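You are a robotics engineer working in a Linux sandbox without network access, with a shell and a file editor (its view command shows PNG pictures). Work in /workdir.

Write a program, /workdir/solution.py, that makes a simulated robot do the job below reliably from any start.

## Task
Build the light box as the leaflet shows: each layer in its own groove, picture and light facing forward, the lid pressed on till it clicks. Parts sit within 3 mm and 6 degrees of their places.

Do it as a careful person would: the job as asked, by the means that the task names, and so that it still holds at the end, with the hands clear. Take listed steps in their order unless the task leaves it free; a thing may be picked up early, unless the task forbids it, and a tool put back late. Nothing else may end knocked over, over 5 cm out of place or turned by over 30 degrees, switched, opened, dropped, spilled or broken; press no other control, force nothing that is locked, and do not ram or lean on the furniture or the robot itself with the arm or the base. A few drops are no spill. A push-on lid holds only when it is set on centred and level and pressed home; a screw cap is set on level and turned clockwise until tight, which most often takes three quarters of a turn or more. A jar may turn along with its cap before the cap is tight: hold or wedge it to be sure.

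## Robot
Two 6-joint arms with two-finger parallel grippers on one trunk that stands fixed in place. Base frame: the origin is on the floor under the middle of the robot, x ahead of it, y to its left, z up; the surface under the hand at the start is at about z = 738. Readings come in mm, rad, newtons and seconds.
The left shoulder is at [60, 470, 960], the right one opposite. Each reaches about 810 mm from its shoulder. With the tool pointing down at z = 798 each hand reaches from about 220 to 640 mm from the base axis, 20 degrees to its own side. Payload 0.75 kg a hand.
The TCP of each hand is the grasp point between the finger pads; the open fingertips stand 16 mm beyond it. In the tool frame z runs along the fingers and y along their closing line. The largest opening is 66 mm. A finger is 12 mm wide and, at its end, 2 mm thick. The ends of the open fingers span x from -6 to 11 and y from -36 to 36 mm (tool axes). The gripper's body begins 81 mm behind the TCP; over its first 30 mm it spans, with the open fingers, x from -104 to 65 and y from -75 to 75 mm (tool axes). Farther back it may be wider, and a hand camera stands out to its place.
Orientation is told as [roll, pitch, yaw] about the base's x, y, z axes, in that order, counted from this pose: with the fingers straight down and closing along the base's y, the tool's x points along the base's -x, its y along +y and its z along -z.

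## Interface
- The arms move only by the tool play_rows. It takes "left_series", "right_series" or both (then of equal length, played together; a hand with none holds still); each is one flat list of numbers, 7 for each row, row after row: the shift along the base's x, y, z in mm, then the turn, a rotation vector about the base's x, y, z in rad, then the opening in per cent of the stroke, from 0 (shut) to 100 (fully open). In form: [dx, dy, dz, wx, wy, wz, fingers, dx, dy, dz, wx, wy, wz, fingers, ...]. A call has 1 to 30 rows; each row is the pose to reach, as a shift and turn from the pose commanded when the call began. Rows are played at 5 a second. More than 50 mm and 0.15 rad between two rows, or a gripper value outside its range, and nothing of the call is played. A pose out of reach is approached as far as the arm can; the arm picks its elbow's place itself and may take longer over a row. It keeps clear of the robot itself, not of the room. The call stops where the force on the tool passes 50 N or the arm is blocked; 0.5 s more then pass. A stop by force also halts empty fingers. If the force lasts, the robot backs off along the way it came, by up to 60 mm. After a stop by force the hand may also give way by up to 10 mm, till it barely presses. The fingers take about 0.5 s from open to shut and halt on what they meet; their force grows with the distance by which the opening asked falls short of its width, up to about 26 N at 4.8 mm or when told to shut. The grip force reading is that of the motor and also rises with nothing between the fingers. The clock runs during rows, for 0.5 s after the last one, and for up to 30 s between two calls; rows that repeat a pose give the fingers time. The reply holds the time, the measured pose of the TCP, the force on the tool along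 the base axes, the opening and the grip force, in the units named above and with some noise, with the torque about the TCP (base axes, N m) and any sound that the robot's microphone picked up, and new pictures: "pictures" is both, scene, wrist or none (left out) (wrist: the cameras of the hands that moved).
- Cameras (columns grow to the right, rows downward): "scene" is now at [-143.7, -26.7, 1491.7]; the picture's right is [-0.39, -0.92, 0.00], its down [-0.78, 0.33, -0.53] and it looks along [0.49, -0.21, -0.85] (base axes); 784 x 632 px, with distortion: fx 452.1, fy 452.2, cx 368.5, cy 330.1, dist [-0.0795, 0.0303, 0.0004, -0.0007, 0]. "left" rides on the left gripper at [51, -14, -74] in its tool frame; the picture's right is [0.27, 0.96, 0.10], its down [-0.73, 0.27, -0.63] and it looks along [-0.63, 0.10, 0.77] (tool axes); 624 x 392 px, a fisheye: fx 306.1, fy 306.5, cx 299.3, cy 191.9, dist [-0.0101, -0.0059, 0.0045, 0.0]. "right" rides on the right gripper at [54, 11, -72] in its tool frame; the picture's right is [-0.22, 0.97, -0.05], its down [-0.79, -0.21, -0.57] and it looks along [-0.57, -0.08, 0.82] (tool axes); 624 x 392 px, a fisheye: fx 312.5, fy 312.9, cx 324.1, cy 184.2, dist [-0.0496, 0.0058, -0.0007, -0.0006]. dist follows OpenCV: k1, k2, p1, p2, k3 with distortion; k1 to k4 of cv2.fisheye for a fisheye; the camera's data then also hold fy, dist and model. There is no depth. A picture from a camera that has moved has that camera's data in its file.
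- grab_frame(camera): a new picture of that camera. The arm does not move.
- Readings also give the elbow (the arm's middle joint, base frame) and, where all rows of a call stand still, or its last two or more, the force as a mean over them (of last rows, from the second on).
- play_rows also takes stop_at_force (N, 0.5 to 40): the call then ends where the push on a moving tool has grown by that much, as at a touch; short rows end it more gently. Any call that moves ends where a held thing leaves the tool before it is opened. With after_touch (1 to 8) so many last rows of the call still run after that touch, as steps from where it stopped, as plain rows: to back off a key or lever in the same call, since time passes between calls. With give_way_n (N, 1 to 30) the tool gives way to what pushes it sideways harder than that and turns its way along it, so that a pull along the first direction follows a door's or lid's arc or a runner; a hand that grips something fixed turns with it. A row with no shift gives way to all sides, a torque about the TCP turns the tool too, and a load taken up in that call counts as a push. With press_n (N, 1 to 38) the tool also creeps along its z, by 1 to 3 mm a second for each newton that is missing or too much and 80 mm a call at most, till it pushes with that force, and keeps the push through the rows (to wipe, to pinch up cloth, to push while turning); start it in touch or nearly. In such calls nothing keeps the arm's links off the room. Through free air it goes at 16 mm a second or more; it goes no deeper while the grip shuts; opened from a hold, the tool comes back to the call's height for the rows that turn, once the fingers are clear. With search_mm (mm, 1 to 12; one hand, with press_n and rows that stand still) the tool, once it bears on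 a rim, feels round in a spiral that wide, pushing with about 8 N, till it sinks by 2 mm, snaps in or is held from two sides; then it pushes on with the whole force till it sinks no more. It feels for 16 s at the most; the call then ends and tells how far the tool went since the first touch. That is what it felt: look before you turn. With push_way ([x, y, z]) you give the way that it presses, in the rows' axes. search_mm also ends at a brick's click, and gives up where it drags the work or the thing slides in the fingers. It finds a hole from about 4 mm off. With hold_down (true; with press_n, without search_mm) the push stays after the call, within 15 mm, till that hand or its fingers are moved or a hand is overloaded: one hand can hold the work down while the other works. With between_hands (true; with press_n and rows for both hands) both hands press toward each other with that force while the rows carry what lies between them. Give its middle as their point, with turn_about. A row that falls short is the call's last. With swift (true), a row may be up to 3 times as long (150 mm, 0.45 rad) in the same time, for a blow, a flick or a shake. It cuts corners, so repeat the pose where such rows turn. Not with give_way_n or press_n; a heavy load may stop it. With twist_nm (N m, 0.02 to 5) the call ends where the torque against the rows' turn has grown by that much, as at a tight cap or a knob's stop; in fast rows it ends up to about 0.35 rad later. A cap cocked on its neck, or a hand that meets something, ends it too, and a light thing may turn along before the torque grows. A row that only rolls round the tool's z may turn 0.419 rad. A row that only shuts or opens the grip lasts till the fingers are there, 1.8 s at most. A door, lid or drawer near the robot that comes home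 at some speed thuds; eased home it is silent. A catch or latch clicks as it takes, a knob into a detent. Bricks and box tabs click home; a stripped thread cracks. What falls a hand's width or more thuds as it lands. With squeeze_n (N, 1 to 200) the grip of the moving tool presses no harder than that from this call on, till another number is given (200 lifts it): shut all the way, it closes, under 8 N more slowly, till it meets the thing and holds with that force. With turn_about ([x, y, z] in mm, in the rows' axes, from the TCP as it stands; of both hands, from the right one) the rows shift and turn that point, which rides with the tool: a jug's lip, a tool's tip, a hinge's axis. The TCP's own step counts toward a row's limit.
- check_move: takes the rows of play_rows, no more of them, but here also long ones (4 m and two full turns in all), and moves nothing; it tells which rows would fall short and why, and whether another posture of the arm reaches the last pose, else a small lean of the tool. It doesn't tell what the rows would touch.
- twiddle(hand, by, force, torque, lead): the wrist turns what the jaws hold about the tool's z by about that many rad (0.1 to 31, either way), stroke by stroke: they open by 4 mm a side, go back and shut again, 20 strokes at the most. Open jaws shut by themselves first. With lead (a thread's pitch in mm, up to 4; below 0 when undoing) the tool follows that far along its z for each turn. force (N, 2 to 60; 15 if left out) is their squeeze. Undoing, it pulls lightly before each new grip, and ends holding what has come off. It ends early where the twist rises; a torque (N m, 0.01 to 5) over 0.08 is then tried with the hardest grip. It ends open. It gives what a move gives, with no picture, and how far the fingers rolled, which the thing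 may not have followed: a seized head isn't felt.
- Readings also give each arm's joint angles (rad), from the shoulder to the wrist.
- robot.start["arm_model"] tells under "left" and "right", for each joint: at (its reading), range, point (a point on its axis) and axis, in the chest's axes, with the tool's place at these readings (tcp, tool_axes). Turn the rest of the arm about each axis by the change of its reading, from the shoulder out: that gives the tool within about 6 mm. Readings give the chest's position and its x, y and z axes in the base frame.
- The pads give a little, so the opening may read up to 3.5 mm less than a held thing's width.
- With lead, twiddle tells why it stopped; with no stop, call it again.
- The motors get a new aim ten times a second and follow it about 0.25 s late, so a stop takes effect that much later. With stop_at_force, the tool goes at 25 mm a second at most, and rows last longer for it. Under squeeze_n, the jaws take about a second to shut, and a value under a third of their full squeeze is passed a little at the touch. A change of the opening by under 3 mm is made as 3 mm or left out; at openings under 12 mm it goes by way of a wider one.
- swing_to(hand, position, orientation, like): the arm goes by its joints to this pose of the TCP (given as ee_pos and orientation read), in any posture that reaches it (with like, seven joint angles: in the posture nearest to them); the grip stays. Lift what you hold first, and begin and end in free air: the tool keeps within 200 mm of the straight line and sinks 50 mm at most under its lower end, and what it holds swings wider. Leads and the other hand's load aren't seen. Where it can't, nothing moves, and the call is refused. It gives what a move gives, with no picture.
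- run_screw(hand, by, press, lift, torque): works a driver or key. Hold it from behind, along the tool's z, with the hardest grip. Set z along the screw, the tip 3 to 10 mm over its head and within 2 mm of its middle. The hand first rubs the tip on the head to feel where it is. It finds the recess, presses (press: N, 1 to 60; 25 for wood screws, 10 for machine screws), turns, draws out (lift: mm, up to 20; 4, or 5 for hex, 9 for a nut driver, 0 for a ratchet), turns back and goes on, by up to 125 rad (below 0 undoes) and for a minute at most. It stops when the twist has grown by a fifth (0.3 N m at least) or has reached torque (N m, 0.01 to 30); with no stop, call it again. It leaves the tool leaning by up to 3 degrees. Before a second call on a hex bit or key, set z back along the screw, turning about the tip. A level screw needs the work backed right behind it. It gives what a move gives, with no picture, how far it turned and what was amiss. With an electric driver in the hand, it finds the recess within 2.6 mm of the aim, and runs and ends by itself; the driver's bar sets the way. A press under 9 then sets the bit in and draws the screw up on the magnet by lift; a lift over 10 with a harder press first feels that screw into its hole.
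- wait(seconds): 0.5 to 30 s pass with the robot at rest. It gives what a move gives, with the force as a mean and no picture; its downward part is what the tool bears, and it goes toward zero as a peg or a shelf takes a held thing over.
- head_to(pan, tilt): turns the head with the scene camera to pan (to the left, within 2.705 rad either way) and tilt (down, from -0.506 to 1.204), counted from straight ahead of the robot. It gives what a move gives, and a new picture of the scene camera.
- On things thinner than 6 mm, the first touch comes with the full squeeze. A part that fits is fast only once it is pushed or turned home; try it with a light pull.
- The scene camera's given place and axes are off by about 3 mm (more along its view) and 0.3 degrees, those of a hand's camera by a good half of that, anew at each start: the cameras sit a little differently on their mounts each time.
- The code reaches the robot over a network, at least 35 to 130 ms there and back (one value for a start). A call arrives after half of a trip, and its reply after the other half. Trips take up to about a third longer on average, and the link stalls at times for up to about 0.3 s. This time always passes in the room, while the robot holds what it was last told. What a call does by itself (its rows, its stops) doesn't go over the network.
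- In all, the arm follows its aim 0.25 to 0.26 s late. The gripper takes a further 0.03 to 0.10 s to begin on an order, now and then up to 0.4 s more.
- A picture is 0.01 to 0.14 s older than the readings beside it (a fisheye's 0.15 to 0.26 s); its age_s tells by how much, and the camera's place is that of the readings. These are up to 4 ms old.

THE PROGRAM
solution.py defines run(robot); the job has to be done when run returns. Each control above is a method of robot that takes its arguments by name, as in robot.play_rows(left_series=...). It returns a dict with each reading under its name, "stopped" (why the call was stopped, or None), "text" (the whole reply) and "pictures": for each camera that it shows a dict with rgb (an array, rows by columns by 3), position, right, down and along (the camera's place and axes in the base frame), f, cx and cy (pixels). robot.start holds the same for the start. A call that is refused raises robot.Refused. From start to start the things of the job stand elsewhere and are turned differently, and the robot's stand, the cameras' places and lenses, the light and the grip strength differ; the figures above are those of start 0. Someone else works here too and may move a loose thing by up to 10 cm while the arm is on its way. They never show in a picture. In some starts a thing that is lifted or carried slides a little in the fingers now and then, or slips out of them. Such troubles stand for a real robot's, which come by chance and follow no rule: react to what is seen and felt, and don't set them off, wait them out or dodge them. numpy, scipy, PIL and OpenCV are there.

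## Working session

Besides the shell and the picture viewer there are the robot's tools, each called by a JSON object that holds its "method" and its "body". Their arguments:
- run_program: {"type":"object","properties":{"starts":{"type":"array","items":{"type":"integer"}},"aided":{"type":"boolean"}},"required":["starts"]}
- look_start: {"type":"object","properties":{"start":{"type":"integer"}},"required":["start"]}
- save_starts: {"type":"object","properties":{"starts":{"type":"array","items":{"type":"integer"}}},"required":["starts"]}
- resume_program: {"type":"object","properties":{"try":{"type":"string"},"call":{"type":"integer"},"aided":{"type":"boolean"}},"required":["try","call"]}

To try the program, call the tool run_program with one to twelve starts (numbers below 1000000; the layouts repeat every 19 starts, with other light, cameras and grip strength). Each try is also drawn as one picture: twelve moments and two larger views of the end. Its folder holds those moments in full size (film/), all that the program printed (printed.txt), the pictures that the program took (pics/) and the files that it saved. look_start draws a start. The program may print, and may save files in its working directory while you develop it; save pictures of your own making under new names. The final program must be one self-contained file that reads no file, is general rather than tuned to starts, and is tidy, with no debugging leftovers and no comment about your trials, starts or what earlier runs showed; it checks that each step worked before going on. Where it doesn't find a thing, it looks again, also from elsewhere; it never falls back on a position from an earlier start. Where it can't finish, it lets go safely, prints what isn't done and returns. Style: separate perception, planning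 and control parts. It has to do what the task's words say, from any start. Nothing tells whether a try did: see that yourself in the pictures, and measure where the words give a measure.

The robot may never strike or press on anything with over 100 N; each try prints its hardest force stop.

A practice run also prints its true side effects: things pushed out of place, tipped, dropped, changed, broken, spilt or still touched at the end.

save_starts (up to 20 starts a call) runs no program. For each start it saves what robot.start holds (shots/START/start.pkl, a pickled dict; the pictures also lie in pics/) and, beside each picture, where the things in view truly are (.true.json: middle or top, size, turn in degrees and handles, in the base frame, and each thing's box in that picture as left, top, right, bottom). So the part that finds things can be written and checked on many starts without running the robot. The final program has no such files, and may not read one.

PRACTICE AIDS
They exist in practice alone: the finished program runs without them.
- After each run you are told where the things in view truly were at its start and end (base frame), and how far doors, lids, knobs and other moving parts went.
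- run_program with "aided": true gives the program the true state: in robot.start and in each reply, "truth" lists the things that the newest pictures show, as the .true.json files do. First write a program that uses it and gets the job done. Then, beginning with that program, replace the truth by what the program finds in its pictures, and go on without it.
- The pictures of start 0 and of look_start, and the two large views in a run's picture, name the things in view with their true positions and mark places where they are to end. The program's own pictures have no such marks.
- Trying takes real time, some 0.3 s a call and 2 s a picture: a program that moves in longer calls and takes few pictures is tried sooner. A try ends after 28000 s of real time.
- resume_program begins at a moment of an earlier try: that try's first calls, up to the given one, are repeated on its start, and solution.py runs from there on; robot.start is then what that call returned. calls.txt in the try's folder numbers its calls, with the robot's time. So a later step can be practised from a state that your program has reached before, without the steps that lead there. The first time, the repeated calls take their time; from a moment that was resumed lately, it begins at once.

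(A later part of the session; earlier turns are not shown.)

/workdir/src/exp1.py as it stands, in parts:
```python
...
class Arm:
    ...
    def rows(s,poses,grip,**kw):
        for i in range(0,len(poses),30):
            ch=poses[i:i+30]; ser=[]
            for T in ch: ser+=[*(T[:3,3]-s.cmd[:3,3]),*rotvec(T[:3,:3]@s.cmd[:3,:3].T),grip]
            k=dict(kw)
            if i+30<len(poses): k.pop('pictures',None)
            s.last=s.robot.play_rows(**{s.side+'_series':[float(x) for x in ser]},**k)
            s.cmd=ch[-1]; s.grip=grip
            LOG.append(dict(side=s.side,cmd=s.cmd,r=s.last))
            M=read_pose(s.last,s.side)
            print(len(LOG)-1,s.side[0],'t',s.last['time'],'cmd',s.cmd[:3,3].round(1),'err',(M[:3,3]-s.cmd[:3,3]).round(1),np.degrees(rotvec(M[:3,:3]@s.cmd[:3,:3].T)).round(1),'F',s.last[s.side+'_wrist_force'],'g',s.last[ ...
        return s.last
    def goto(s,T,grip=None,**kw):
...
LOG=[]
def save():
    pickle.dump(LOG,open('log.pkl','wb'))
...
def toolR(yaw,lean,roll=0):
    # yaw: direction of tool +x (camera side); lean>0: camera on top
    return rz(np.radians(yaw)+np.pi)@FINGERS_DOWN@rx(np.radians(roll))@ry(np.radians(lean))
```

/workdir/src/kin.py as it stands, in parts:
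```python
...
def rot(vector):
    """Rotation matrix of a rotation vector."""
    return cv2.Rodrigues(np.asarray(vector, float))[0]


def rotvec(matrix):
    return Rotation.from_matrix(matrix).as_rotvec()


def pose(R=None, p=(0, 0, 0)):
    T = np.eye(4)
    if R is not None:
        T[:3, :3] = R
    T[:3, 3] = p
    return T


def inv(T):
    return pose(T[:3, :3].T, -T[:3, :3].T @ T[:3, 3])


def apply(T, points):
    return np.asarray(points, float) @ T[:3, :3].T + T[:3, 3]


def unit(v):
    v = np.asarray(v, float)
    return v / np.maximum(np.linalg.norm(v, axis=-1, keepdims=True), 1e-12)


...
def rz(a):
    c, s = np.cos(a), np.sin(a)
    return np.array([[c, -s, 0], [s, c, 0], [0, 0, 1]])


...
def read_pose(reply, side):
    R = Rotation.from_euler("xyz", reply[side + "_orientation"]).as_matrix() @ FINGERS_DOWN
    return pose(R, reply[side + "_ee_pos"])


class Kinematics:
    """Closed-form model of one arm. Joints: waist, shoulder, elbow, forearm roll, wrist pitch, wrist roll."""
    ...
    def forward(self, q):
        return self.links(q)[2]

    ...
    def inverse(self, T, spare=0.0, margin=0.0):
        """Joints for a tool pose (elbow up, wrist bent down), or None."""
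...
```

```bash
cd /workdir && ls runs/ runs/002_start0 && head -c 4800 runs/002_start0/printed.txt | tail -n +2 && python3 -c "
import pickle
L=pickle.load(open('runs/002_start0/log.pkl','rb'))
for i in [28,29,30,33]:
    print(i,L[i]['r']['right_joint angles'],[l for l in L[i]['r']['text'].split('\n') if not l.startswith(('left_','right_','chest','head','time'))])
import cv2,numpy as np
ims=[]
for i,l in enumerate(L):
    p=l['r']['pictures'].get('right')
    if p and i>0:
        im=np.ascontiguousarray(p['rgb'][...,::-1]);cv2.putText(im,str(i),(10,30),0,1,(0,255,255),2);ims.append(im)
for g in range(2):
    x=ims[g*12:g*12+12]
    cv2.imwrite(f'tmp/m{g}.png',np.vstack([np.hstack(x[j*3:j*3+3]) for j in range(4)]))
"
```

```text
runs/:
002_start0

runs/002_start0:
calls.txt
film
film.png
log.pkl
pics
printed.txt
solution.py
1 r t 3.6 cmd [ 403.4 -283.8  977.9] err [ 0.9 -2.5  2.8] [-1.4 -0.1  0.1] F [0.3, -1.1, 5.0] g 66.0 0.1 
2 r t 5.4 cmd [ 408. -254.  967.] err [ 0.5 -0.7  4.7] [-1.1  0.2  0. ] F [-0.5, -0.9, 4.6] g 66.0 0.1 
3 r t 7.0 cmd [ 400.2 -283.   907. ] err [0.3 0.9 3.9] [-0.9  0.3  0.2] F [0.6, 0.2, 5.7] g 66.0 0.1 
4 r t 9.3 cmd [ 408. -254.  907.] err [-1.4 -2.4  1. ] [-0.9  0.3 -0.3] F [-9.8, -5.7, 0.1] g 66.0 0.1 
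5 r t 11.3 cmd [ 418.4 -215.4  897. ] err [-0.8  1.1  3.8] [-1.2  0.3  0.2] F [0.4, 0.5, 5.7] g 66.0 0.1 
6 r t 13.4 cmd [ 350.  -238.5  917. ] err [ 0.4 -1.1 -5.8] [-1.9  1.8 -0.5] F [11.0, 6.5, -3.4] g 66.0 0.0 
7 r t 16.6 cmd [ 456.3 -266.9  917. ] err [-2.5 -0.4 -0.5] [-1.5  0.6  0.7] F [-13.3, -1.3, 1.5] g 66.0 0.0 
8 r t 20.2 cmd [ 407.9 -277.3  892.4] err [-2.6 -2.  -9.2] [-0.8  1.3 -0.7] F [14.2, 6.2, -2.9] g 66.0 0.2 
9 r t 23.9 cmd [ 405.1 -277.1  915.2] err [-1.9 -1.2 -9.4] [-0.1  2.3 -0.6] F [11.2, 8.0, -2.4] g 66.0 0.1 
10 r t 26.7 cmd [ 408. -254.  947.] err [ 1.1 -1.4 -8.9] [-1.2  2.6 -0.4] F [9.8, 9.0, -1.5] g 66.0 0.1 
11 r t 29.8 cmd [ 350.  -238.5  907. ] err [1.1 0.4 4.2] [ 0.6  1.5 -0.3] F [1.0, -0.2, 4.6] g 66.0 0.0 
12 r t 31.2 cmd [ 292.1 -222.9  907. ] err [ 8.7 -2.7  1.7] [ 0.6  3.7 -0.3] F [1.5, 0.9, 4.5] g 66.0 0.0 
13 r t 34.4 cmd [ 310.7 -269.3  897. ] err [ 8.8 -2.4 -2.5] [-2.4  3.6 -0.3] F [2.1, 9.2, -11.7] g 66.0 0.1 
14 r t 38.1 cmd [ 356.6 -215.3  903.3] err [ 7.8 -5.4  1.1] [1.3 2.7 0.2] F [-2.9, -10.8, 2.4] g 66.0 0.0 
15 r t 39.3 cmd [ 348.1 -206.9  897. ] err [ 7.7 -5.5  1.1] [ 1.6  2.8 -0.1] F [-4.5, -11.4, 2.6] g 66.0 0.2 
16 r t 42.5 cmd [ 408. -254.  947.] err [  4.1  -5.5 -16.3] [ 1.5  2.  -0. ] F [0.6, 1.3, -7.1] g 66.0 0.2 
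17 r t 44.2 cmd [ 400.2 -283.   897. ] err [  5.   -2.5 -10.2] [ 1.7  1.9 -0.2] F [13.5, 10.0, -2.9] g 66.0 0.1 
18 r t 47.2 cmd [ 408. -254.  947.] err [  4.9  -4.4 -17.4] [-0.4 -0.2  0.4] F [1.4, 1.0, -8.2] g 66.0 0.0 
19 r t 50.6 cmd [ 382.1 -350.6  947. ] err [ 9.1 -2.  -8.1] [ 2.5  1.5 -0.2] F [12.1, 7.5, -2.4] g 66.0 0.0 
20 r t 54.5 cmd [ 374.4 -379.6  907. ] err [ 7.9 -3.3 -5.6] [-0.3  4.6 -0.4] F [11.2, 4.4, -2.0] g 66.0 0.0 
21 r t 58.1 cmd [ 286.9 -424.4  835.5] err [11.5 -2.5  5.4] [ 2.8 -1.6  0.4] F [-0.1, 1.0, 3.6] g 66.0 0.0 
22 r t 61.8 cmd [ 294.8 -365.3  854.8] err [ 5.  -3.2  2.4] [-2.1 -1.8 -0.9] F [-8.3, 2.8, 2.8] g 66.0 0.1 
23 r t 64.6 cmd [ 374.4 -379.6  897. ] err [ 5.5 -1.6  2.3] [-3.2  1.  -0.2] F [-7.2, 3.4, 4.2] g 66.0 0.0 
24 r t 68.2 cmd [ 282.4 -220.4  887. ] err [ 6.9 -5.2 -4.4] [-3.9  1.6  0.1] F [10.2, 5.9, -4.6] g 66.0 0.1 
25 r t 72.2 cmd [ 266.9 -278.3  877. ] err [10.3 -1.4  4.1] [-3.5  0.4 -0. ] F [1.8, 1.8, 5.7] g 66.0 0.1 
26 r t 75.6 cmd [ 235.8 -394.2  927. ] err [ 5.9 -0.7 -3.9] [-2.8  1.8 -0. ] F [4.3, 1.6, -8.8] g 66.0 0.1 
27 r t 79.4 cmd [ 182.5 -418.3  879.9] err [ 7.7 -2.9  1.7] [ 0.1 -2.  -0.5] F [9.3, 1.0, -0.3] g 66.0 0.0 
28 r t 81.6 cmd [ 212.8 -427.5  881.4] err [-18.2  -6.9  -2.9] [ 19.2   3.3 -61.4] F [10.2, 2.8, -0.4] g 66.0 0.1 
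29 r t 82.4 cmd [ 235.8 -394.2  897. ] err [-41.  -40.4 -18.5] [  41.1    4.4 -115.8] F [9.5, 4.1, -0.5] g 66.0 0.0 
30 r t 85.5 cmd [ 361.4 -427.9  947. ] err [-44.1 -39.6 -22.2] [ 84.8  -7.2 -87.9] F [-10.8, 0.3, 1.0] g 66.0 0.0 
31 r t 88.5 cmd [ 458.  -453.7  967. ] err [-40.2 -38.5 -15.7] [117.  -16.1 -33.4] F [1.4, 2.9, 4.6] g 66.0 0.1 
32 r t 92.1 cmd [ 345.9 -619.5  905.4] err [-38.3 -37.5 -15.5] [ 40.3 -98.9 -60.4] F [-0.7, -0.9, 2.6] g 66.0 0.1 
33 r t 93.9 cmd [ 344.5 -494.2  860.2] err [ -71.1 -140.5   -2.3] [-39.1 -42.1 -44.8] F [-1.6, -4.0, 4.0] g 66.0 0.0 
34 r t 96.3 cmd [ 434.8 -447.5  917. ] err [ -72.4 -140.5   -5.6] [-43.2  14.  -56.4] F [-10.4, 2.7, -0.5] g 66.0 0.0 
time: 96.3
left_ee_pos: [411.1, 566.9, 1028.2]
left_orientation: [-0.007, 0.033, 0.0]
left_wrist_force: [0.9, -0.4, 0.5]
left_mean force: [0.49, 0.08, 0.81]
left_wrist_torque: [0.06, 0.18, 0.02]
left_grip_width: 66.0
left_grasp_force: 0.1
left_joint angles: [-0.269, 0.044, 0.0, 1.625, -0.002, 1.506, -0.271]
left_elbow: [129.9, 489.0, 1257.0]
right_ee_pos: [362.4, -588.0, 911.4]
right_orientation: [0.316, -0.087, -2.782]
right_wrist_force: [-10.4, 2.7, -0.5]
right_mean force: [-9.2728 [0.382, -0.579, 0.0, 2.738, -0.105, 0.972, -0.314] ["right hand out of reach, approached as far as the arm can: row 7 (row 7: the arm would meet the robot's body; short by 2.0 mm and 0.087 rad)", "right joints allow a turn about the tool's z of: [1.222, 0.0]"]
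29 [0.382, -0.579, 0.0, 2.738, -0.106, 0.97, -0.314] ["right hand out of reach, approached as far as the arm can: row 1 (row 1: the arm would meet the robot's body; short by 4.0 mm and 0.122 rad)", "right joints allow a turn about the tool's z of: [1.222, 0.0]"]
30 [0.229, -0.48, 0.0, 2.592, -0.476, 0.658, -0.201] ["right joints allow a turn about the tool's z of: [3.142, -2.793]"]
33 [-0.297, -0.169, 0.0, 2.765, -1.538, 0.497, 3.07] ['right hand out of reach, approached as far as the arm can: row 6 (row 6: joint 6 at its end (1 is at the shoulder); short by 10.0 mm and 0.122 rad)', "right joints allow a turn about the tool's z of: [0.0, -4.189]"]
```

View /workdir/tmp/m0.png

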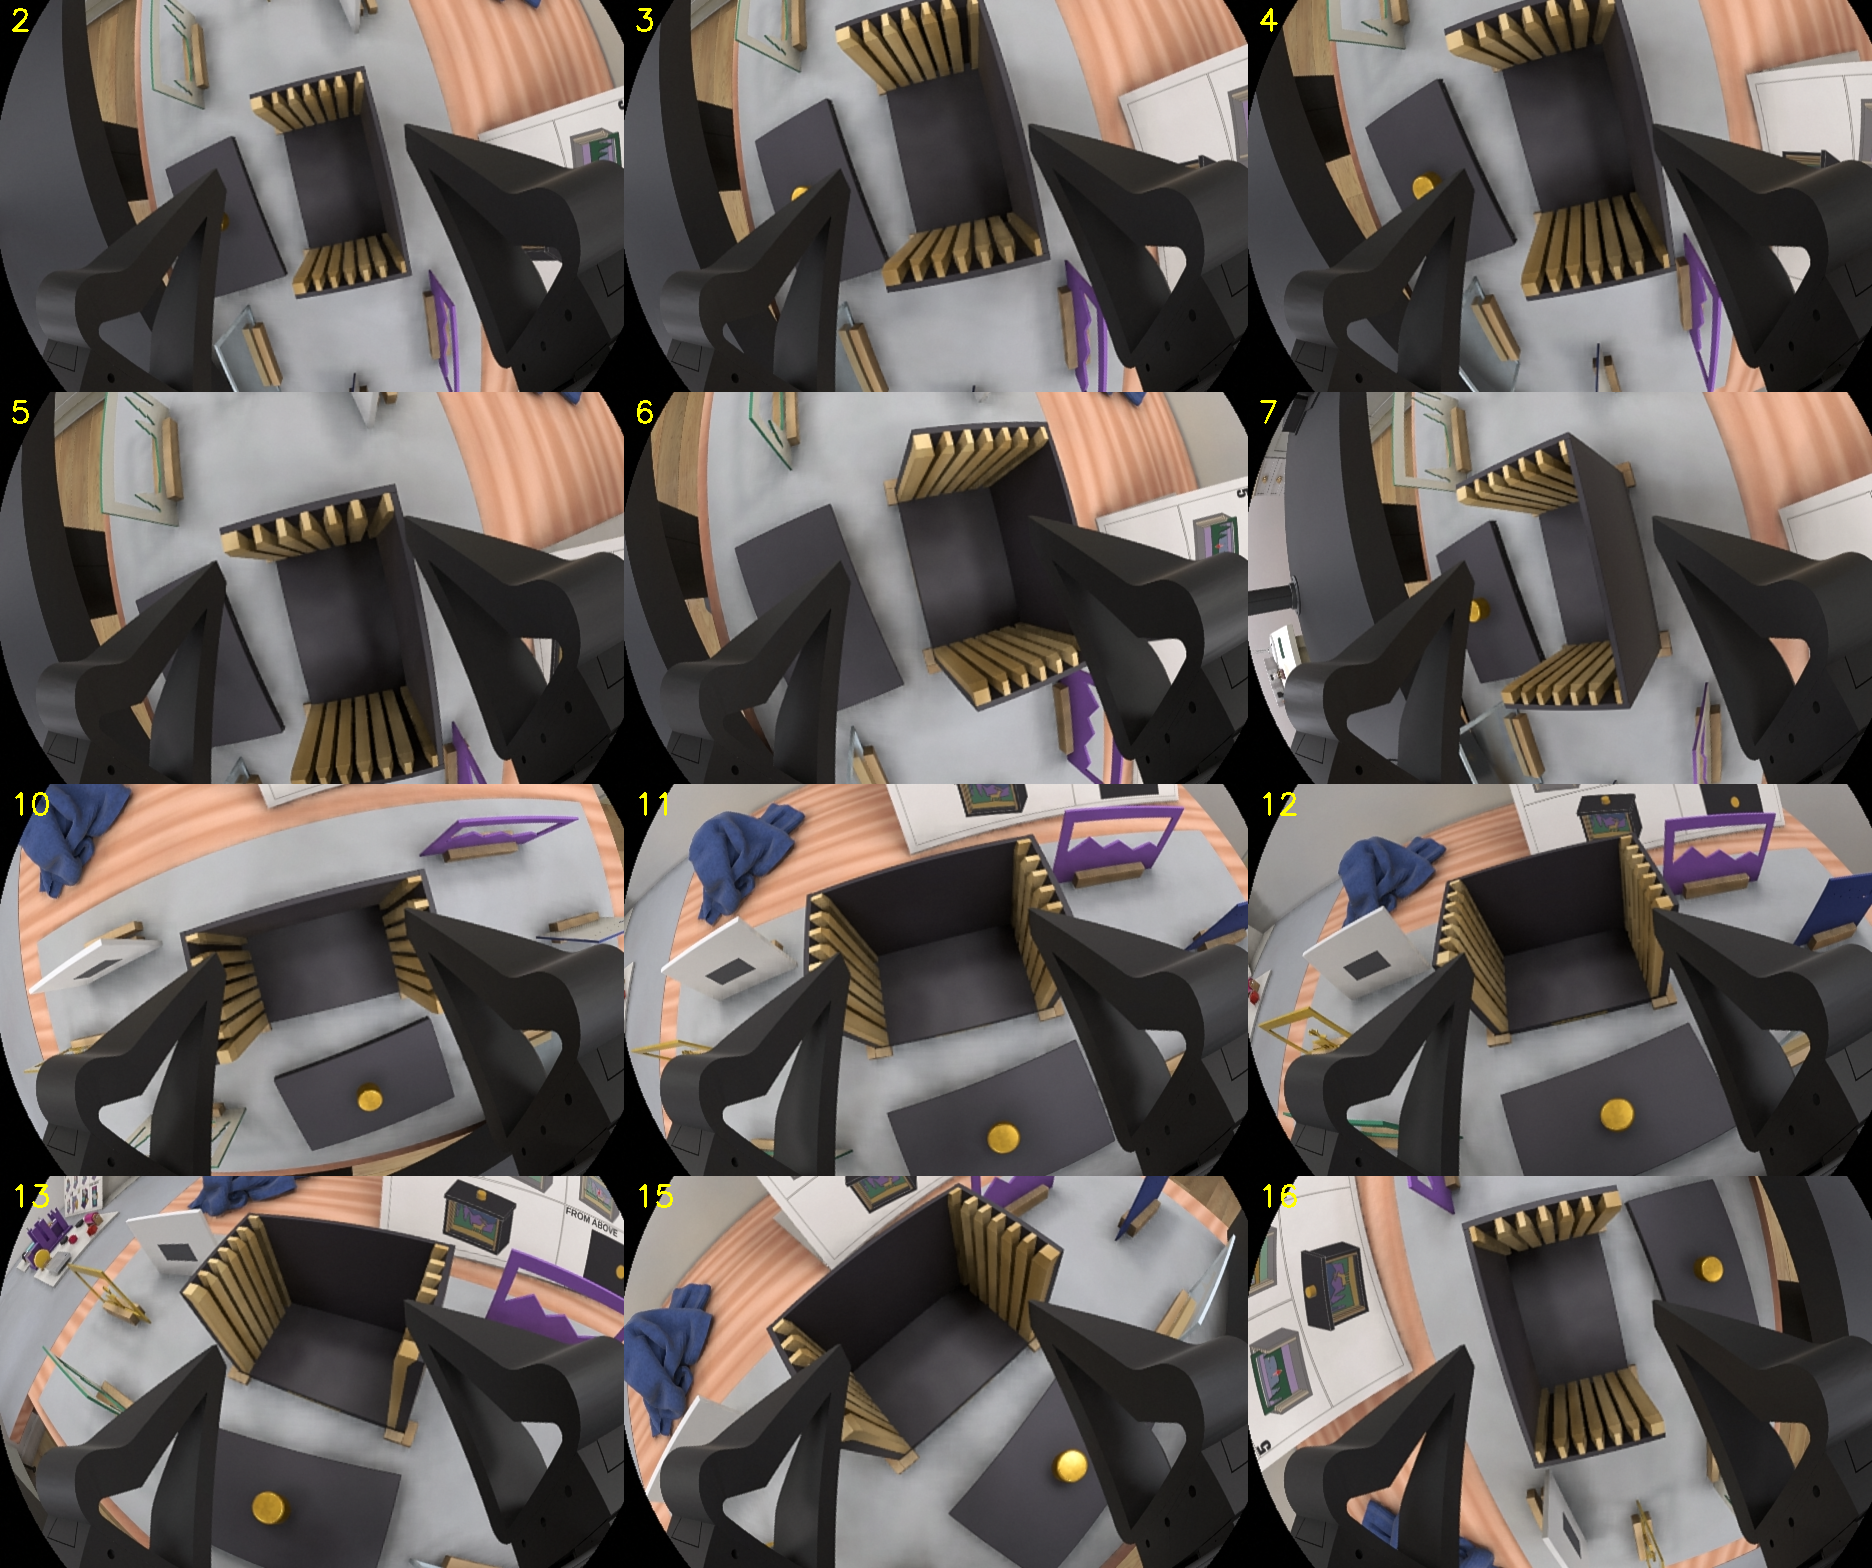

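```bash
cd /workdir && python3 -c "
import pickle
L=pickle.load(open('runs/002_start0/log.pkl','rb'))
for i in range(1,28):
    x=[l for l in L[i]['r']['text'].split('\n') if not l.startswith(('left_','right_','chest','head','time','right joints allow'))]
    if x: print(i,x)
import cv2,numpy as np
def crop(i,x0,y0,w,h,k):
    return cv2.resize(L[i]['r']['pictures']['right']['rgb'][y0:y0+h,x0:x0+w,::-1],None,fx=k,fy=k,interpolation=cv2.INTER_CUBIC)
cv2.imwrite('tmp/a.png',np.vstack([np.hstack([crop(5,210,80,200,110,4),crop(3,245,195,200,110,4)]),np.hstack([crop(15,290,0,200,110,4),crop(6,260,20,200,110,4)])]))
"
```

```text
12 ["right hand out of reach, approached as far as the arm can: row 4 (row 4: the arm would meet the robot's body; short by 9.0 mm and 0.035 rad)"]
```

View /workdir/tmp/a.png

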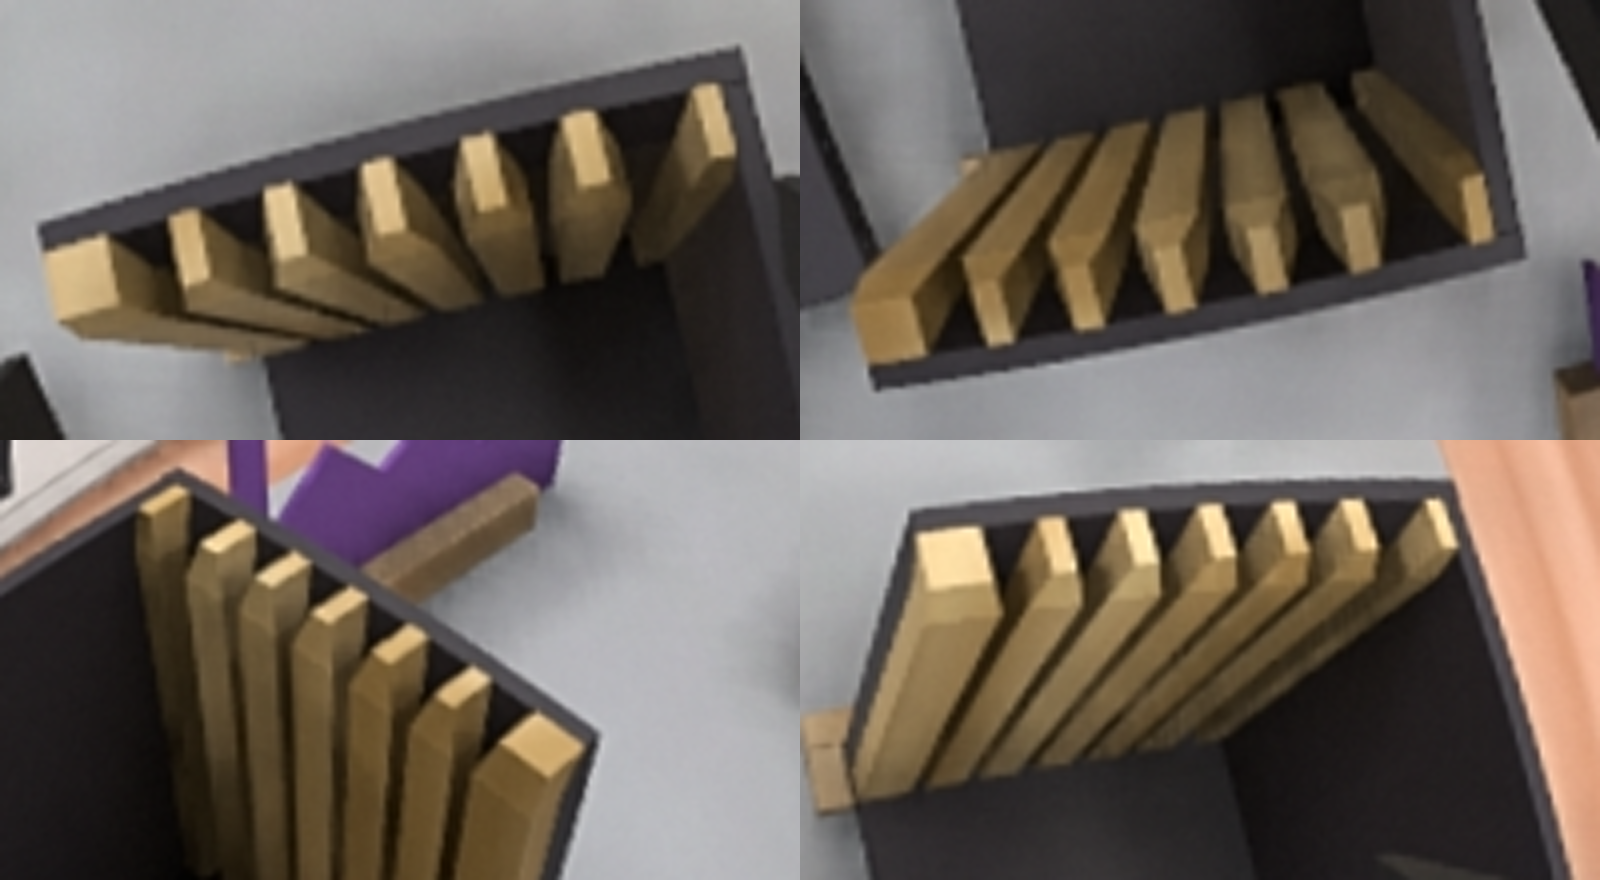

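```bash
cd /workdir && cat > src/vis0.py <<'E'
from scipy import ndimage

class View:
    """One picture with its lens."""

    def __init__(self, picture):
        self.rgb = picture["rgb"]
        self.height, self.width = self.rgb.shape[:2]
        self.focal = np.array([picture["f"], picture.get("fy", picture["f"])])
        self.centre = np.array([picture["cx"], picture["cy"]])
        self.dist = np.array(picture.get("dist", np.zeros(5)), float)
        self.fisheye = picture.get("model") == "fisheye"
        axes = np.column_stack([picture["right"], picture["down"], picture["along"]])
        self.told = pose(Rotation.from_matrix(axes).as_matrix(), picture["position"])
        self.colour = cv2.GaussianBlur(self.rgb.astype(np.float32), (0, 0), 0.6)
        self.grey = self.colour.mean(2)

    def project(self, P):
        """Pixels of points given in the camera's frame."""
        x, y, z = P[..., 0], P[..., 1], P[..., 2]
        k = self.dist
        if self.fisheye:
            r = np.maximum(np.hypot(x, y), 1e-9)
            t = np.arctan2(r, z)
            t2 = np.minimum(t * t, 1.7)
            g = t * (1 + t2 * (k[0] + t2 * (k[1] + t2 * (k[2] + t2 * k[3])))) / r
            a, b = x * g, y * g
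        else:
            z = np.maximum(z, 1e-3)
            x, y = x / z, y / z
            r2 = np.minimum(x * x + y * y, 3.0)
            g = 1 + r2 * (k[0] + r2 * (k[1] + r2 * k[4]))
            a = x * g + 2 * k[2] * x * y + k[3] * (r2 + 2 * x * x)
            b = y * g + 2 * k[3] * x * y + k[2] * (r2 + 2 * y * y)
        return np.stack([a, b], -1) * self.focal + self.centre

    def rays(self, pixels):
        """Unit directions, in the camera's frame, of pixels."""
        pixels = np.asarray(pixels, float)
        m = (pixels - self.centre) / self.focal
        k = self.dist
        if self.fisheye:
            d = np.maximum(np.linalg.norm(m, axis=-1), 1e-9)
            t = d.copy()
            for _ in range(8):
                t2 = np.minimum(t * t, 1.7)
                t = d / (1 + t2 * (k[0] + t2 * (k[1] + t2 * (k[2] + t2 * k[3]))))
            return np.concatenate([m * (np.sin(t) / d)[..., None], np.cos(t)[..., None]], -1)
        xy = cv2.undistortPoints(m.reshape(-1, 1, 2), np.eye(3), k).reshape(m.shape)
        return unit(np.concatenate([xy, np.ones_like(xy[..., :1])], -1))

    def inside(self, px, margin=2):
        return ((px[..., 0] > margin) & (px[..., 0] < self.width - 1 - margin)
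                & (px[..., 1] > margin) & (px[..., 1] < self.height - 1 - margin))


def sample(image, px):
    """Bilinear values of an image at an array of pixels."""
    flat = np.ascontiguousarray(px, np.float32).reshape(-1, 2)
    n = len(flat)
    cols = 4096
    grid = np.zeros((max(1, -(-n // cols)) * cols, 2), np.float32)
    grid[:n] = np.clip(flat, -1e4, 1e4)
    out = cv2.remap(image, grid.reshape(-1, cols, 2), None, cv2.INTER_LINEAR, borderMode=cv2.BORDER_REPLICATE)
    return out.reshape((-1,) + image.shape[2:])[:n].reshape(px.shape[:-1] + image.shape[2:])
E
cat > tmp/ba.py <<'E'
import sys,pickle
exec(open('src/kin.py').read());exec(open('src/vis0.py').read())
from scipy.spatial import ConvexHull
from scipy.optimize import least_squares
np.set_printoptions(precision=2,suppress=True,linewidth=200)
G0=dict(W=75,D=42,H=112,t=3,tb=3,ri=63,ri2=63,rh=112,tap=10,g0=-30.9,pitch=11.6,op=8,gw=3.2,gp=29.7,opp=12,gwp=7.2,fl=3,rf=-42,rb=39)
def case_model(g):
    W,D,H,t=g['W'],g['D'],g['H'],g['t']
    S=[];E=[]
    def box(a,b): return np.array([[x,y,z] for x in (a[0],b[0]) for y in (a[1],b[1]) for z in (a[2],b[2])],float)
    def edge(a,b,bright,n):
        a,b=np.array(a,float),np.array(b,float)
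        for f in (np.arange(n)+.5)/n: E.append([a+(b-a)*(0.1+0.8*f),unit(b-a),bright])
    S+=[box((D-g['tb'],-W,0),(D,W,H)),box((-D,-W,0),(D,W,g['fl']))]
    gs=[(g['g0']+i*g['pitch'],g['op'],g['gw']) for i in range(5)]+[(g['gp'],g['opp'],g['gwp'])]
    edge((D,-W,H),(D,W,H),(1,0,0),20);edge((-D,-60,g['fl']),(-D,60,g['fl']),(-1,0,0),0);edge((-D,-60,0),(-D,60,0),(-1,0,0),10);edge((D,-60,0),(D,60,0),(1,0,0),10)
    edge((D-g['tb'],-60,H),(D-g['tb'],60,H),(1,0,0),10)
    for s in (-1,1):
        S.append(box((-D,s*(W-t),0),(D,s*W,H)))
        edge((-D,s*W,H),(D,s*W,H),(0,s,0),16)
        for i in range(7):
            a,a2=(g['rf'],)*2 if i==0 else (gs[i-1][0]+gs[i-1][1]/2,gs[i-1][0]+gs[i-1][2]/2)
            b,b2=(g['rb'],)*2 if i==6 else (gs[i][0]-gs[i][1]/2,gs[i][0]-gs[i][2]/2)
            h,h2=g['rh'],g['rh']-g['tap'];o,r,r2=s*(W-t),s*g['ri'],s*g['ri2']
            S.append(np.vstack([box((a2,r2,g['fl']),(b2,o,h2)),box((a,r,h),(b,o,h))]))
            edge((a,r,h),(a,o,h),(1,0,0),3);edge((b,r,h),(b,o,h),(-1,0,0),3)
            edge((a,o,h),(b,o,h),(0,-s,0),2);edge((a,r,h),(b,r,h),(0,s,0),2)
            if i>0: edge((a2,r2,5),(a2,r2,h2),(1,0,0),6);edge((a,r,h),(a2,r2,h2),(1,0,0),2)
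            edge((b2,r2,5),(b2,r2,h2),(-1,0,0),6);edge((b,r,h),(b2,r2,h2),(-1,0,0),2)
            edge((a2,r2,g['fl']),(b2,r2,g['fl']),(0,0,1),2)
    E=np.array(E,float)
    return S,E[:,0],E[:,1],E[:,2]
def hidden(S,eye,P):
    out=np.zeros(len(P),bool);d=eye-P;P=P+unit(d)*0.6
    for s in S:
        eq=ConvexHull(s).equations
        a=P@eq[:,:3].T+eq[:,3]+0.05;b=d@eq[:,:3].T
        with np.errstate(all='ignore'): t=-a/b
        lo=np.where(b<0,t,0).max(1);hi=np.where(b>0,t,1).min(1)
        out|=np.maximum(lo,0)<hi
    return out
def geom(v,T,P,Tn,B):
    Ti=inv(T);p=v.project(apply(Ti,P));t=unit(v.project(apply(Ti,P+Tn*.3))-p);n=np.stack([-t[:,1],t[:,0]],1)
    n*=np.sign(((v.project(apply(Ti,P+B*.3))-p)*n).sum(1))[:,None]
    return p,n
def measure(v,T,M,R):
    S,P,Tn,B=M;p,n=geom(v,T,P,Tn,B);ok=v.inside(p,3)&~hidden(S,T[:3,3],P)
    o=np.arange(-R-1,R+1.01,.5);pr=sample(v.grey,p[:,None]+n[:,None]*o[None,:,None])
    g=pr[:,2:]-pr[:,:-2];o=o[1:-1];sc=g*np.exp(-.5*(o/R)**2)
    pk=(g[:,1:-1]>=g[:,2:])&(g[:,1:-1]>g[:,:-2]);j=np.where(pk,sc[:,1:-1],0).argmax(1)+1;i=np.arange(len(p))
    a,b,c=g[i,j-1],g[i,j],g[i,j+1];d=o[j]+.25*(a-c)/np.minimum(a-2*b+c,-1e-6)
    ok&=(b>5)&pk[i,j-1]
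    return np.where(ok)[0],(p+n*d[:,None])[ok],n[ok]
def bump(T,x): return T@pose(rot(x[:3]/200),x[3:6])
def search(v,T,M):
    S,P,Tn,B=M;lg=np.log(v.grey+15);best=[]
    gx,gy=[ndimage.gaussian_filter(lg,1.3,order=o) for o in ((0,1),(1,0))];G=np.dstack([gx,gy]);G/=np.hypot(gx,gy)[...,None]+.04
    ok=~hidden(S,T[:3,3],P)
    sh=np.stack(np.meshgrid(np.arange(-50,51,2),np.arange(-50,51,2)),-1).reshape(-1,2)
    for roll in np.radians(np.arange(-6,6.1,1.5)):
      for dz in (-8,-4,0,4,8):
        T2=T@pose(rz(roll),(0,0,dz));p,n=geom(v,T2,P[ok][::2],Tn[ok][::2],B[ok][::2])
        q=p[None]+sh[:,None];sc=((sample(G,q)*n).sum(2)*v.inside(q)).sum(1);j=sc.argmax()
        c=p.mean(0);a,b=v.rays(c),v.rays(c+sh[j]);best.append((sc[j],T2@pose(rot(np.cross(b,a)))))
    return max(best,key=lambda x:x[0])[1]
def refine(v,T,M,Rs=(5,4,3,2,2)):
    for R in Rs:
        i,q,n=measure(v,T,M,R)
        r=least_squares(lambda x:((v.project(apply(inv(bump(T,x)),M[1][i]))-q)*n).sum(1),np.zeros(6),loss='cauchy',f_scale=R/4)
        T=bump(T,r.x)
    return T,len(i),np.median(np.abs(r.fun))
if __name__=='__main__':
    L=pickle.load(open('runs/002_start0/log.pkl','rb'))
    C=pose(rz(np.radians(-15)),(408,-253.5,747))
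    ids=[2,3,4,5,6,7,10,11,12,13,15,16,17,18,19,24]
    V=[View(L[i]['r']['pictures']['right']) for i in ids];M=case_model(G0);Ts=[]
    for v in V:
        T,n,e=refine(v,search(v,inv(C)@v.told,M),M);Ts.append(T)
    g=dict(G0);keys=[k for k in g if k!='W']
    for it in range(4):
        M=case_model(g);ms=[measure(v,T,M,2) for v,T in zip(V,Ts)]
        dP=np.array([case_model({**g,k:g[k]+1})[1]-M[1] for k in keys])
        def f(x):
            P=M[1]+np.tensordot(x[:len(keys)],dP,1);y=x[len(keys):].reshape(-1,6)
            return np.concatenate([((v.project(apply(inv(bump(T,d)),P[i]))-q)*n).sum(1) for v,T,d,(i,q,n) in zip(V,Ts,y,ms)]+[x[:len(keys)]*.05])
        r=least_squares(f,np.zeros(len(keys)+6*len(V)),loss='cauchy',f_scale=.4,max_nfev=15)
        for k,d in zip(keys,r.x): g[k]+=d
        Ts=[bump(T,d) for T,d in zip(Ts,r.x[len(keys):].reshape(-1,6))]
    print({k:round(float(x),2) for k,x in g.items()},np.median(np.abs(r.fun)))
    M=case_model(g)
    for i,v,T in zip(ids,V,Ts):
        T,n,e=refine(v,T,M,(2,));Rd=read_pose(L[i]['r'],'right');Tr=C@T@inv(v.told)@Rd
        print(i,n,round(e,2),'dp',Tr[:3,3]-Rd[:3,3],'dr',np.degrees(rotvec(Tr[:3,:3]@Rd[:3,:3].T)),'tool dp',(inv(Rd)@Tr)[:3,3],'dr',np.degrees(rotvec(Rd[:3,:3].T@Tr[:3,:3])))
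E
time python3 tmp/ba.py
```

```text
{'W': 75.0, 'D': 41.77, 'H': 110.98, 't': 3.78, 'tb': 3.48, 'ri': 62.89, 'ri2': 61.09, 'rh': 111.38, 'tap': 7.67, 'g0': -29.68, 'pitch': 11.45, 'op': 7.83, 'gw': 3.1, 'gp': 29.53, 'opp': 11.24, 'gwp': 6.51, 'fl': 8.67, 'rf': -42.08, 'rb': 38.16} 0.14392158899389673
2 419 0.14 dp [ 0.14 -2.32  3.22] dr [ 0.68 -0.01 -0.9 ] tool dp [-0.03  0.74 -3.9 ] dr [-0.37  0.65  0.84]
3 400 0.14 dp [ 0.26 -2.4   3.33] dr [ 0.68 -0.12 -1.11] tool dp [-0.    0.86 -4.03] dr [-0.58  0.69  0.95]
4 383 0.16 dp [-0.58 -1.6   2.67] dr [ 0.64  0.18 -0.95] tool dp [-0.74 -0.14 -3.07] dr [0.02 0.57 1.01]
5 374 0.15 dp [ 0.83 -2.9   2.7 ] dr [ 0.6   0.06 -1.1 ] tool dp [-0.66  1.54 -3.69] dr [-0.43  0.56  1.03]
6 395 0.1 dp [-0.57 -3.12  1.38] dr [ 0.3   0.19 -1.3 ] tool dp [-2.01  0.67 -2.73] dr [-0.48 -0.19  1.24]
7 352 0.14 dp [ 1.26 -2.54  4.17] dr [ 0.91 -0.19 -0.94] tool dp [ 0.72  0.32 -4.98] dr [-0.26  1.19  0.5 ]
10 287 0.13 dp [-2.18 -1.61 -0.53] dr [ 0.03  1.18 -1.25] tool dp [-1.74  2.12 -0.4 ] dr [-0.9  -1.19  0.86]
11 349 0.13 dp [-2.12 -3.95 -1.02] dr [-0.59  0.76 -1.78] tool dp [-1.39  4.37 -0.33] dr [-1.92 -0.57  0.28]
12 388 0.2 dp [ 0.95 -5.06 -1.74] dr [-0.49  1.08 -2.34] tool dp [-0.95  4.61  2.7 ] dr [-2.46 -0.93  0.03]
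13 313 0.13 dp [-0.16 -6.04  0.18] dr [-0.66  0.08 -2.1 ] tool dp [-0.83  5.63 -2.03] dr [-2.15 -0.34  0.32]
15 340 0.17 dp [-1.78 -1.99 -1.06] dr [-0.28  1.15 -1.59] tool dp [-0.84  2.65  0.73] dr [-1.87 -0.64  0.01]
16 414 0.18 dp [0.25 0.47 1.7 ] dr [ 0.94  1.2  -0.72] tool dp [ 0.06 -0.05 -1.78] dr [-1.55 -0.62  0.2 ]
17 361 0.16 dp [-0.08  0.68  2.14] dr [ 0.9   1.13 -0.96] tool dp [ 0.09  0.34 -2.21] dr [-1.56 -0.61  0.46]
18 349 0.14 dp [ 0.11 -0.58  2.43] dr [ 1.23  0.6  -0.73] tool dp [ 0.47 -0.6  -2.38] dr [-1.45  0.26  0.49]
19 315 0.18 dp [-0.82  1.63  1.78] dr [ 1.02  1.01 -0.86] tool dp [-0.75  1.28 -2.07] dr [-1.44 -0.75  0.41]
24 142 0.11 dp [ 0.49 -2.98  1.76] dr [ 0.34  0.03 -1.28] tool dp [-1.46  1.23 -2.94] dr [-0.56  0.33  1.15]
real	0m20.401s
user	0m26.706s
sys	0m0.939s
```

```bash
cd /workdir
cat > src/run2.py <<'E'
def run(robot):
    LOG.append(dict(side='right',cmd=None,r=robot.start))
    rng=np.random.default_rng(1)
    try:
      for side,sg in (('right',1),('left',-1)):
        A=Arm(robot,side);home=A.cmd.copy()
        for k in range(7):
            while True:
                T=pose(toolR(sg*rng.uniform(60,120),rng.uniform(0,55),rng.uniform(-10,10)),[rng.uniform(300,540),-sg*rng.uniform(50,400),rng.uniform(930,1020)])
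                if A.kin.inverse(T,8,0.1) is not None: break
            A.goto(T)
            q=A.kin.inverse(T)
            for amp in (1,-1):
                d=amp*np.array([.04,.04,.04,.08,.08,.08])*(rng.choice([-1,1],6) if amp==1 else sgn)
                sgn=np.sign(d)
                A.rows([A.kin.forward(q+d*f) for f in (.3,.6,.9,1,1,.8,.6,.4,.3,.2,.1,.05,0,0,0)],100)
        for k in range(10): 
            q=q+np.array([.004,.004,.004,.008,.008,.008])*sgn
            A.rows([A.kin.forward(q)]*2,100)
        A.rows([A.cmd]*15,100)
        A.goto(home)
    finally: save()
E
cat src/kin.py src/exp1.py src/run2.py | sed 's/^            print(len(LOG)/            0 and print(len(LOG)/' > solution.py
```

```text
(no output)
```

{"method": "run_program", "body": {"starts": [0,7], "aided": true}}

```text
start 0: the program ran to its end; ended at 185 s after 70 calls; force stops 0; side effects: none; picture: runs/003_start0/film.png
truly, at the start (base frame, mm): fir tree layer middle [327.0, -45.0, 797.0], turned -104.0 degrees; light panel middle [515.0, -53.0, 797.0], turned 81.0 degrees; stag layer middle [452.0, 41.0, 797.0], turned -105.0 degrees; hill layer middle [435.0, -448.0, 797.0], turned -105.0 degrees; clear pane middle [237.0, -397.0, 797.0], turned -105.0 degrees; night sky layer middle [304.0, -532.0, 797.0], turned -105.0 degrees; light box lid middle [278.0, -233.0, 761.0], turned 84.0 degrees; light box case middle [408.0, -254.0, 803.0], turned -105.0 degrees; light box leaflet middle [634.0, -509.0, 875.0], turned -99.0 degrees; grey project board middle [366.0, -243.0, 751.0], turned -105.0 degrees; hand wheel middle [646.0, 620.0, 774.0], turned 167.0 degrees; top plate middle [620.0, 481.0, 760.0], turned -105.0 degrees; press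 parts board middle [699.0, 523.0, 756.0], turned -105.0 degrees; black thumb nut middle [730.0, 594.0, 754.0], turned -105.0 degrees; pressure block middle [711.0, 394.0, 758.0], turned -63.0 degrees
truly, at the end (base frame, mm): fir tree layer middle [327.0, -45.0, 797.0], turned -104.0 degrees; light panel middle [515.0, -53.0, 797.0], turned 81.0 degrees; stag layer middle [452.0, 41.0, 797.0], turned -105.0 degrees; hill layer middle [435.0, -448.0, 797.0], turned -105.0 degrees; clear pane middle [237.0, -397.0, 797.0], turned -105.0 degrees; night sky layer middle [304.0, -532.0, 797.0], turned -105.0 degrees; light box lid middle [278.0, -233.0, 761.0], turned 84.0 degrees; light box case middle [408.0, -254.0, 803.0], turned -105.0 degrees; light box leaflet middle [634.0, -509.0, 875.0], turned -99.0 degrees; hand wheel middle [646.0, 620.0, 774.0], turned 167.0 degrees; top plate middle [620.0, 481.0, 760.0], turned -105.0 degrees; grey project board middle [366.0, -243.0, 751.0], turned -105.0 degrees; press parts board middle [699.0, 523.0, 756.0], turned -105.0 degrees; black thumb nut middle [730.0, 594.0, 754.0], turned -105.0 degrees; pressure block middle [711.0, 394.0, 758.0], turned -63.0 degrees; foil roll middle [763.0, 444.0, 771.0], turned 165.0 degrees

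start 7: the program ran to its end; ended at 179 s after 69 calls; force stops 0; side effects: none; picture: runs/003_start7/film.png
truly, at the start (base frame, mm): fir tree layer middle [367.0, 13.0, 805.0], turned -103.0 degrees; light panel middle [578.0, 2.0, 805.0], turned 76.0 degrees; stag layer middle [494.0, 102.0, 805.0], turned -104.0 degrees; hill layer middle [484.0, -394.0, 805.0], turned -104.0 degrees; clear pane middle [278.0, -345.0, 805.0], turned -104.0 degrees; night sky layer middle [353.0, -483.0, 805.0], turned -104.0 degrees; light box lid middle [325.0, -157.0, 769.0], turned 72.0 degrees; light box case middle [450.0, -197.0, 811.0], turned -104.0 degrees; grey project board middle [407.0, -186.0, 759.0], turned -104.0 degrees; light box leaflet middle [712.0, -384.0, 878.0], turned -97.0 degrees; top plate middle [651.0, 543.0, 766.0], turned -104.0 degrees; hand wheel middle [674.0, 678.0, 780.0], turned 166.0 degrees
truly, at the end (base frame, mm): fir tree layer middle [367.0, 13.0, 805.0], turned -103.0 degrees; light panel middle [578.0, 2.0, 805.0], turned 76.0 degrees; stag layer middle [494.0, 102.0, 805.0], turned -104.0 degrees; hill layer middle [484.0, -394.0, 805.0], turned -104.0 degrees; clear pane middle [278.0, -345.0, 805.0], turned -104.0 degrees; night sky layer middle [353.0, -483.0, 805.0], turned -104.0 degrees; light box lid middle [325.0, -157.0, 769.0], turned 72.0 degrees; light box case middle [450.0, -197.0, 811.0], turned -104.0 degrees; grey project board middle [407.0, -186.0, 759.0], turned -104.0 degrees; light box leaflet middle [712.0, -384.0, 878.0], turned -97.0 degrees; top plate middle [651.0, 543.0, 766.0], turned -104.0 degrees; hand wheel middle [674.0, 678.0, 780.0], turned 166.0 degrees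; pressure block middle [717.0, 520.0, 765.0], turned -74.0 degrees
```

```bash
cd /workdir && cat > tmp/t2.py <<'E'
import sys,pickle
exec(open('src/kin.py').read())
np.set_printoptions(precision=0,suppress=True,linewidth=200)
L=pickle.load(open(sys.argv[1],'rb'))
K={h:Kinematics(L[0]['r'],h) for h in ('left','right')};pq=None
for i,l in enumerate(L[1:],1):
    h=l['side'];k=K[h];r=l['r'];qc=k.inverse(l['cmd']);q=k.inverse(read_pose(r,h))
    if h!=sys.argv[2]: continue
    x=[l for l in r['text'].split('\n') if 'reach' in l]
    if pq is not None: print(i,''.join('+' if d>0 else '-' for d in qc-pq),' '.join(f'{e:4.0f}' for e in (q-qc)*1000),'|',' '.join(f'{e:4.0f}' for e in np.degrees(q)),x or '')
    pq=qc
E
python3 tmp/t2.py runs/003_start0/log.pkl right;python3 tmp/t2.py runs/003_start7/log.pkl left | tail -24
```

```text
2 ++-+-+   -1   -3   -1  -38    6   26 |   19   29   81   56   60   79 
3 ++++--    2   37  -15  -33    7   29 |   19   31   80   56   60   79 
4 ------    5   -0    1  -29    0   22 |   19   29   81   56   60   79 
5 --+--+    5   17  -17  -48   15   51 |    6   -9  131   49   46   94 
6 +-+---    5   -9   -4  -46    6   40 |    6  -11  132   49   45   93 
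7 ------    8   21  -20  -50   16   48 |    6   -9  131   48   46   94 
8 ++--++    3    4  -11  -13   24   10 |   33    2   96   13   75  139 
9 +---+-    9   39  -20  -18   25   18 |   33    4   96   12   75  139 
10 ------    4    8  -19  -17   34   16 |   33    2   96   13   75  139 
11 ++--++   -0   19  -30  -13   35    8 |   41   35   53   12   91  146 
12 +-----   -3   60  -41   -9   44    7 |   41   37   53   12   92  146 
13 ------    7   29  -47  -16   45    8 |   42   36   52   12   92  146 
14 --++--    7   34  -28  -27   37   24 |   28  -19  125   18   53  138 
15 ------    2   34  -13  -27   27   24 |   28  -19  126   18   53  138 
16 ------    4    0  -20  -19   32   19 |   28  -21  126   19   53  137 
17 -+-++-   14   -1   -8  -24    8   32 |    8   -9  118   28   75   91 
18 ----+-   12   29   -8  -27   17   23 |    8   -7  118   28   75   91 
19 ------    6   -7  -17  -21   10   16 |    8  -10  117   28   75   90 
20 ++--++    1    9  -14  -10   24    5 |   11   24   73    7   88  119 
21 ------    9   14  -20  -21   33   16 |   12   25   72    6   88  120 
22 ------    3   51  -27  -13   25    6 |   11   27   72    7   88  119 
23 -+-+--    6   47  -23  -19   25   14 |   11   27   72    7   87  119 
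24 -+-+--   11   43  -21  -21   32   20 |   11   27   72    7   87  119 
25 -+-+--   10   40  -18  -20   29   10 |   11   27   72    8   87  118 
26 -+-+--    8   34  -22  -23   35   12 |   11   27   71    8   87  118 
27 -+-+--   11   31  -20  -24   34   15 |   10   27   71    8   86  118 
28 -+-+--   10   27  -16  -22   26   11 |   10   27   71    9   85  117 
29 -+-+--    8   23  -12  -18   25    9 |   10   27   71   10   85  116 
30 -+-+--    9   18  -21  -22   32   13 |   10   27   71   10   85  116 
31 -+-+--    8   14  -20  -20   36   12 |    9   27   70   10   84  116 
32 -+-+--    8   11  -18  -23   29   11 |    9   27   70   11   83  115 
33 ------    8   11  -18  -23   29   11 |    9   27   70   11   83  115 
34 --+-+-    8   31  -10   -7   -2   16 |    8    4   93    3   84   38 
35 --+-+-    0   24   -7    1   -4    2 |    7   -6  103   -0   85    7 
46 -+-++-   -4   10  -34   15   48  -18 |  -49    9   96   -9   72 -126 
47 ------   -8   40  -17    9   39  -10 |  -50   11   97   -9   72 -126 
48 ++--++   -5    9  -22   21   29  -27 |  -10   27   69  -35   89  -86 
49 ------   -7    7  -15   20   27  -25 |  -11   27   69  -35   89  -85 
50 ------   -4   51  -36   18   23  -20 |  -10   30   68  -35   89  -85 
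51 --++--   -8   52  -44   15   40  -20 |  -46   15   84  -13   84 -105 
52 ------  -11   46  -20   13   35  -22 |  -46   15   86  -14   84 -105 
53 ------   -7    8  -28   21   35  -16 |  -46   13   85  -13   84 -105 
54 +-+--+  -14   33  -28   34   25  -40 |   -2    8  101  -37   74  -86 
55 -+----   -6   -1  -28   22   30  -36 |   -1    6  101  -37   74  -86 
56 ------   -8   32  -11   29   20  -24 |   -2    8  102  -37   73  -85 
57 -+++-+   -3   28  -14   21   28  -32 |   -2    8  102  -37   73  -85 
58 -+++-+   -5   25  -21   20   28  -35 |   -2    8  102  -36   73  -85 
59 -+++-+   -5   19  -22   24   28  -37 |   -2    8  102  -36   72  -84 
60 -+++-+   -5   16  -27   26   29  -33 |   -2    8  102  -35   72  -84 
61 -+++-+   -6   12  -23   19   24  -30 |   -3    8  103  -35   71  -83 
62 -+++-+   -7    7  -23   22   23  -32 |   -3    8  103  -35   71  -83 
63 -+++-+   -4    4  -18   17   22  -29 |   -3    8  104  -34   70  -82 
64 -+++-+   -6    0  -23   30   30  -36 |   -3    8  104  -33   70  -82 
65 -+++-+   -5   -2  -23   23   25  -32 |   -3    8  104  -33   70  -81 
66 -+++-+   -5   -2  -20   20   22  -31 |   -4    8  104  -33   69  -81 
67 ------   -5   -1  -20   22   23  -32 |   -4    8  104  -33   69  -81 
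68 +--+++   -6   24   12    9  -10  -15 |   17    5   93   -9   84   -5 
69 +--+++    1   24   12   -2   -8    1 |   26    4   88   -0   91   26 
```

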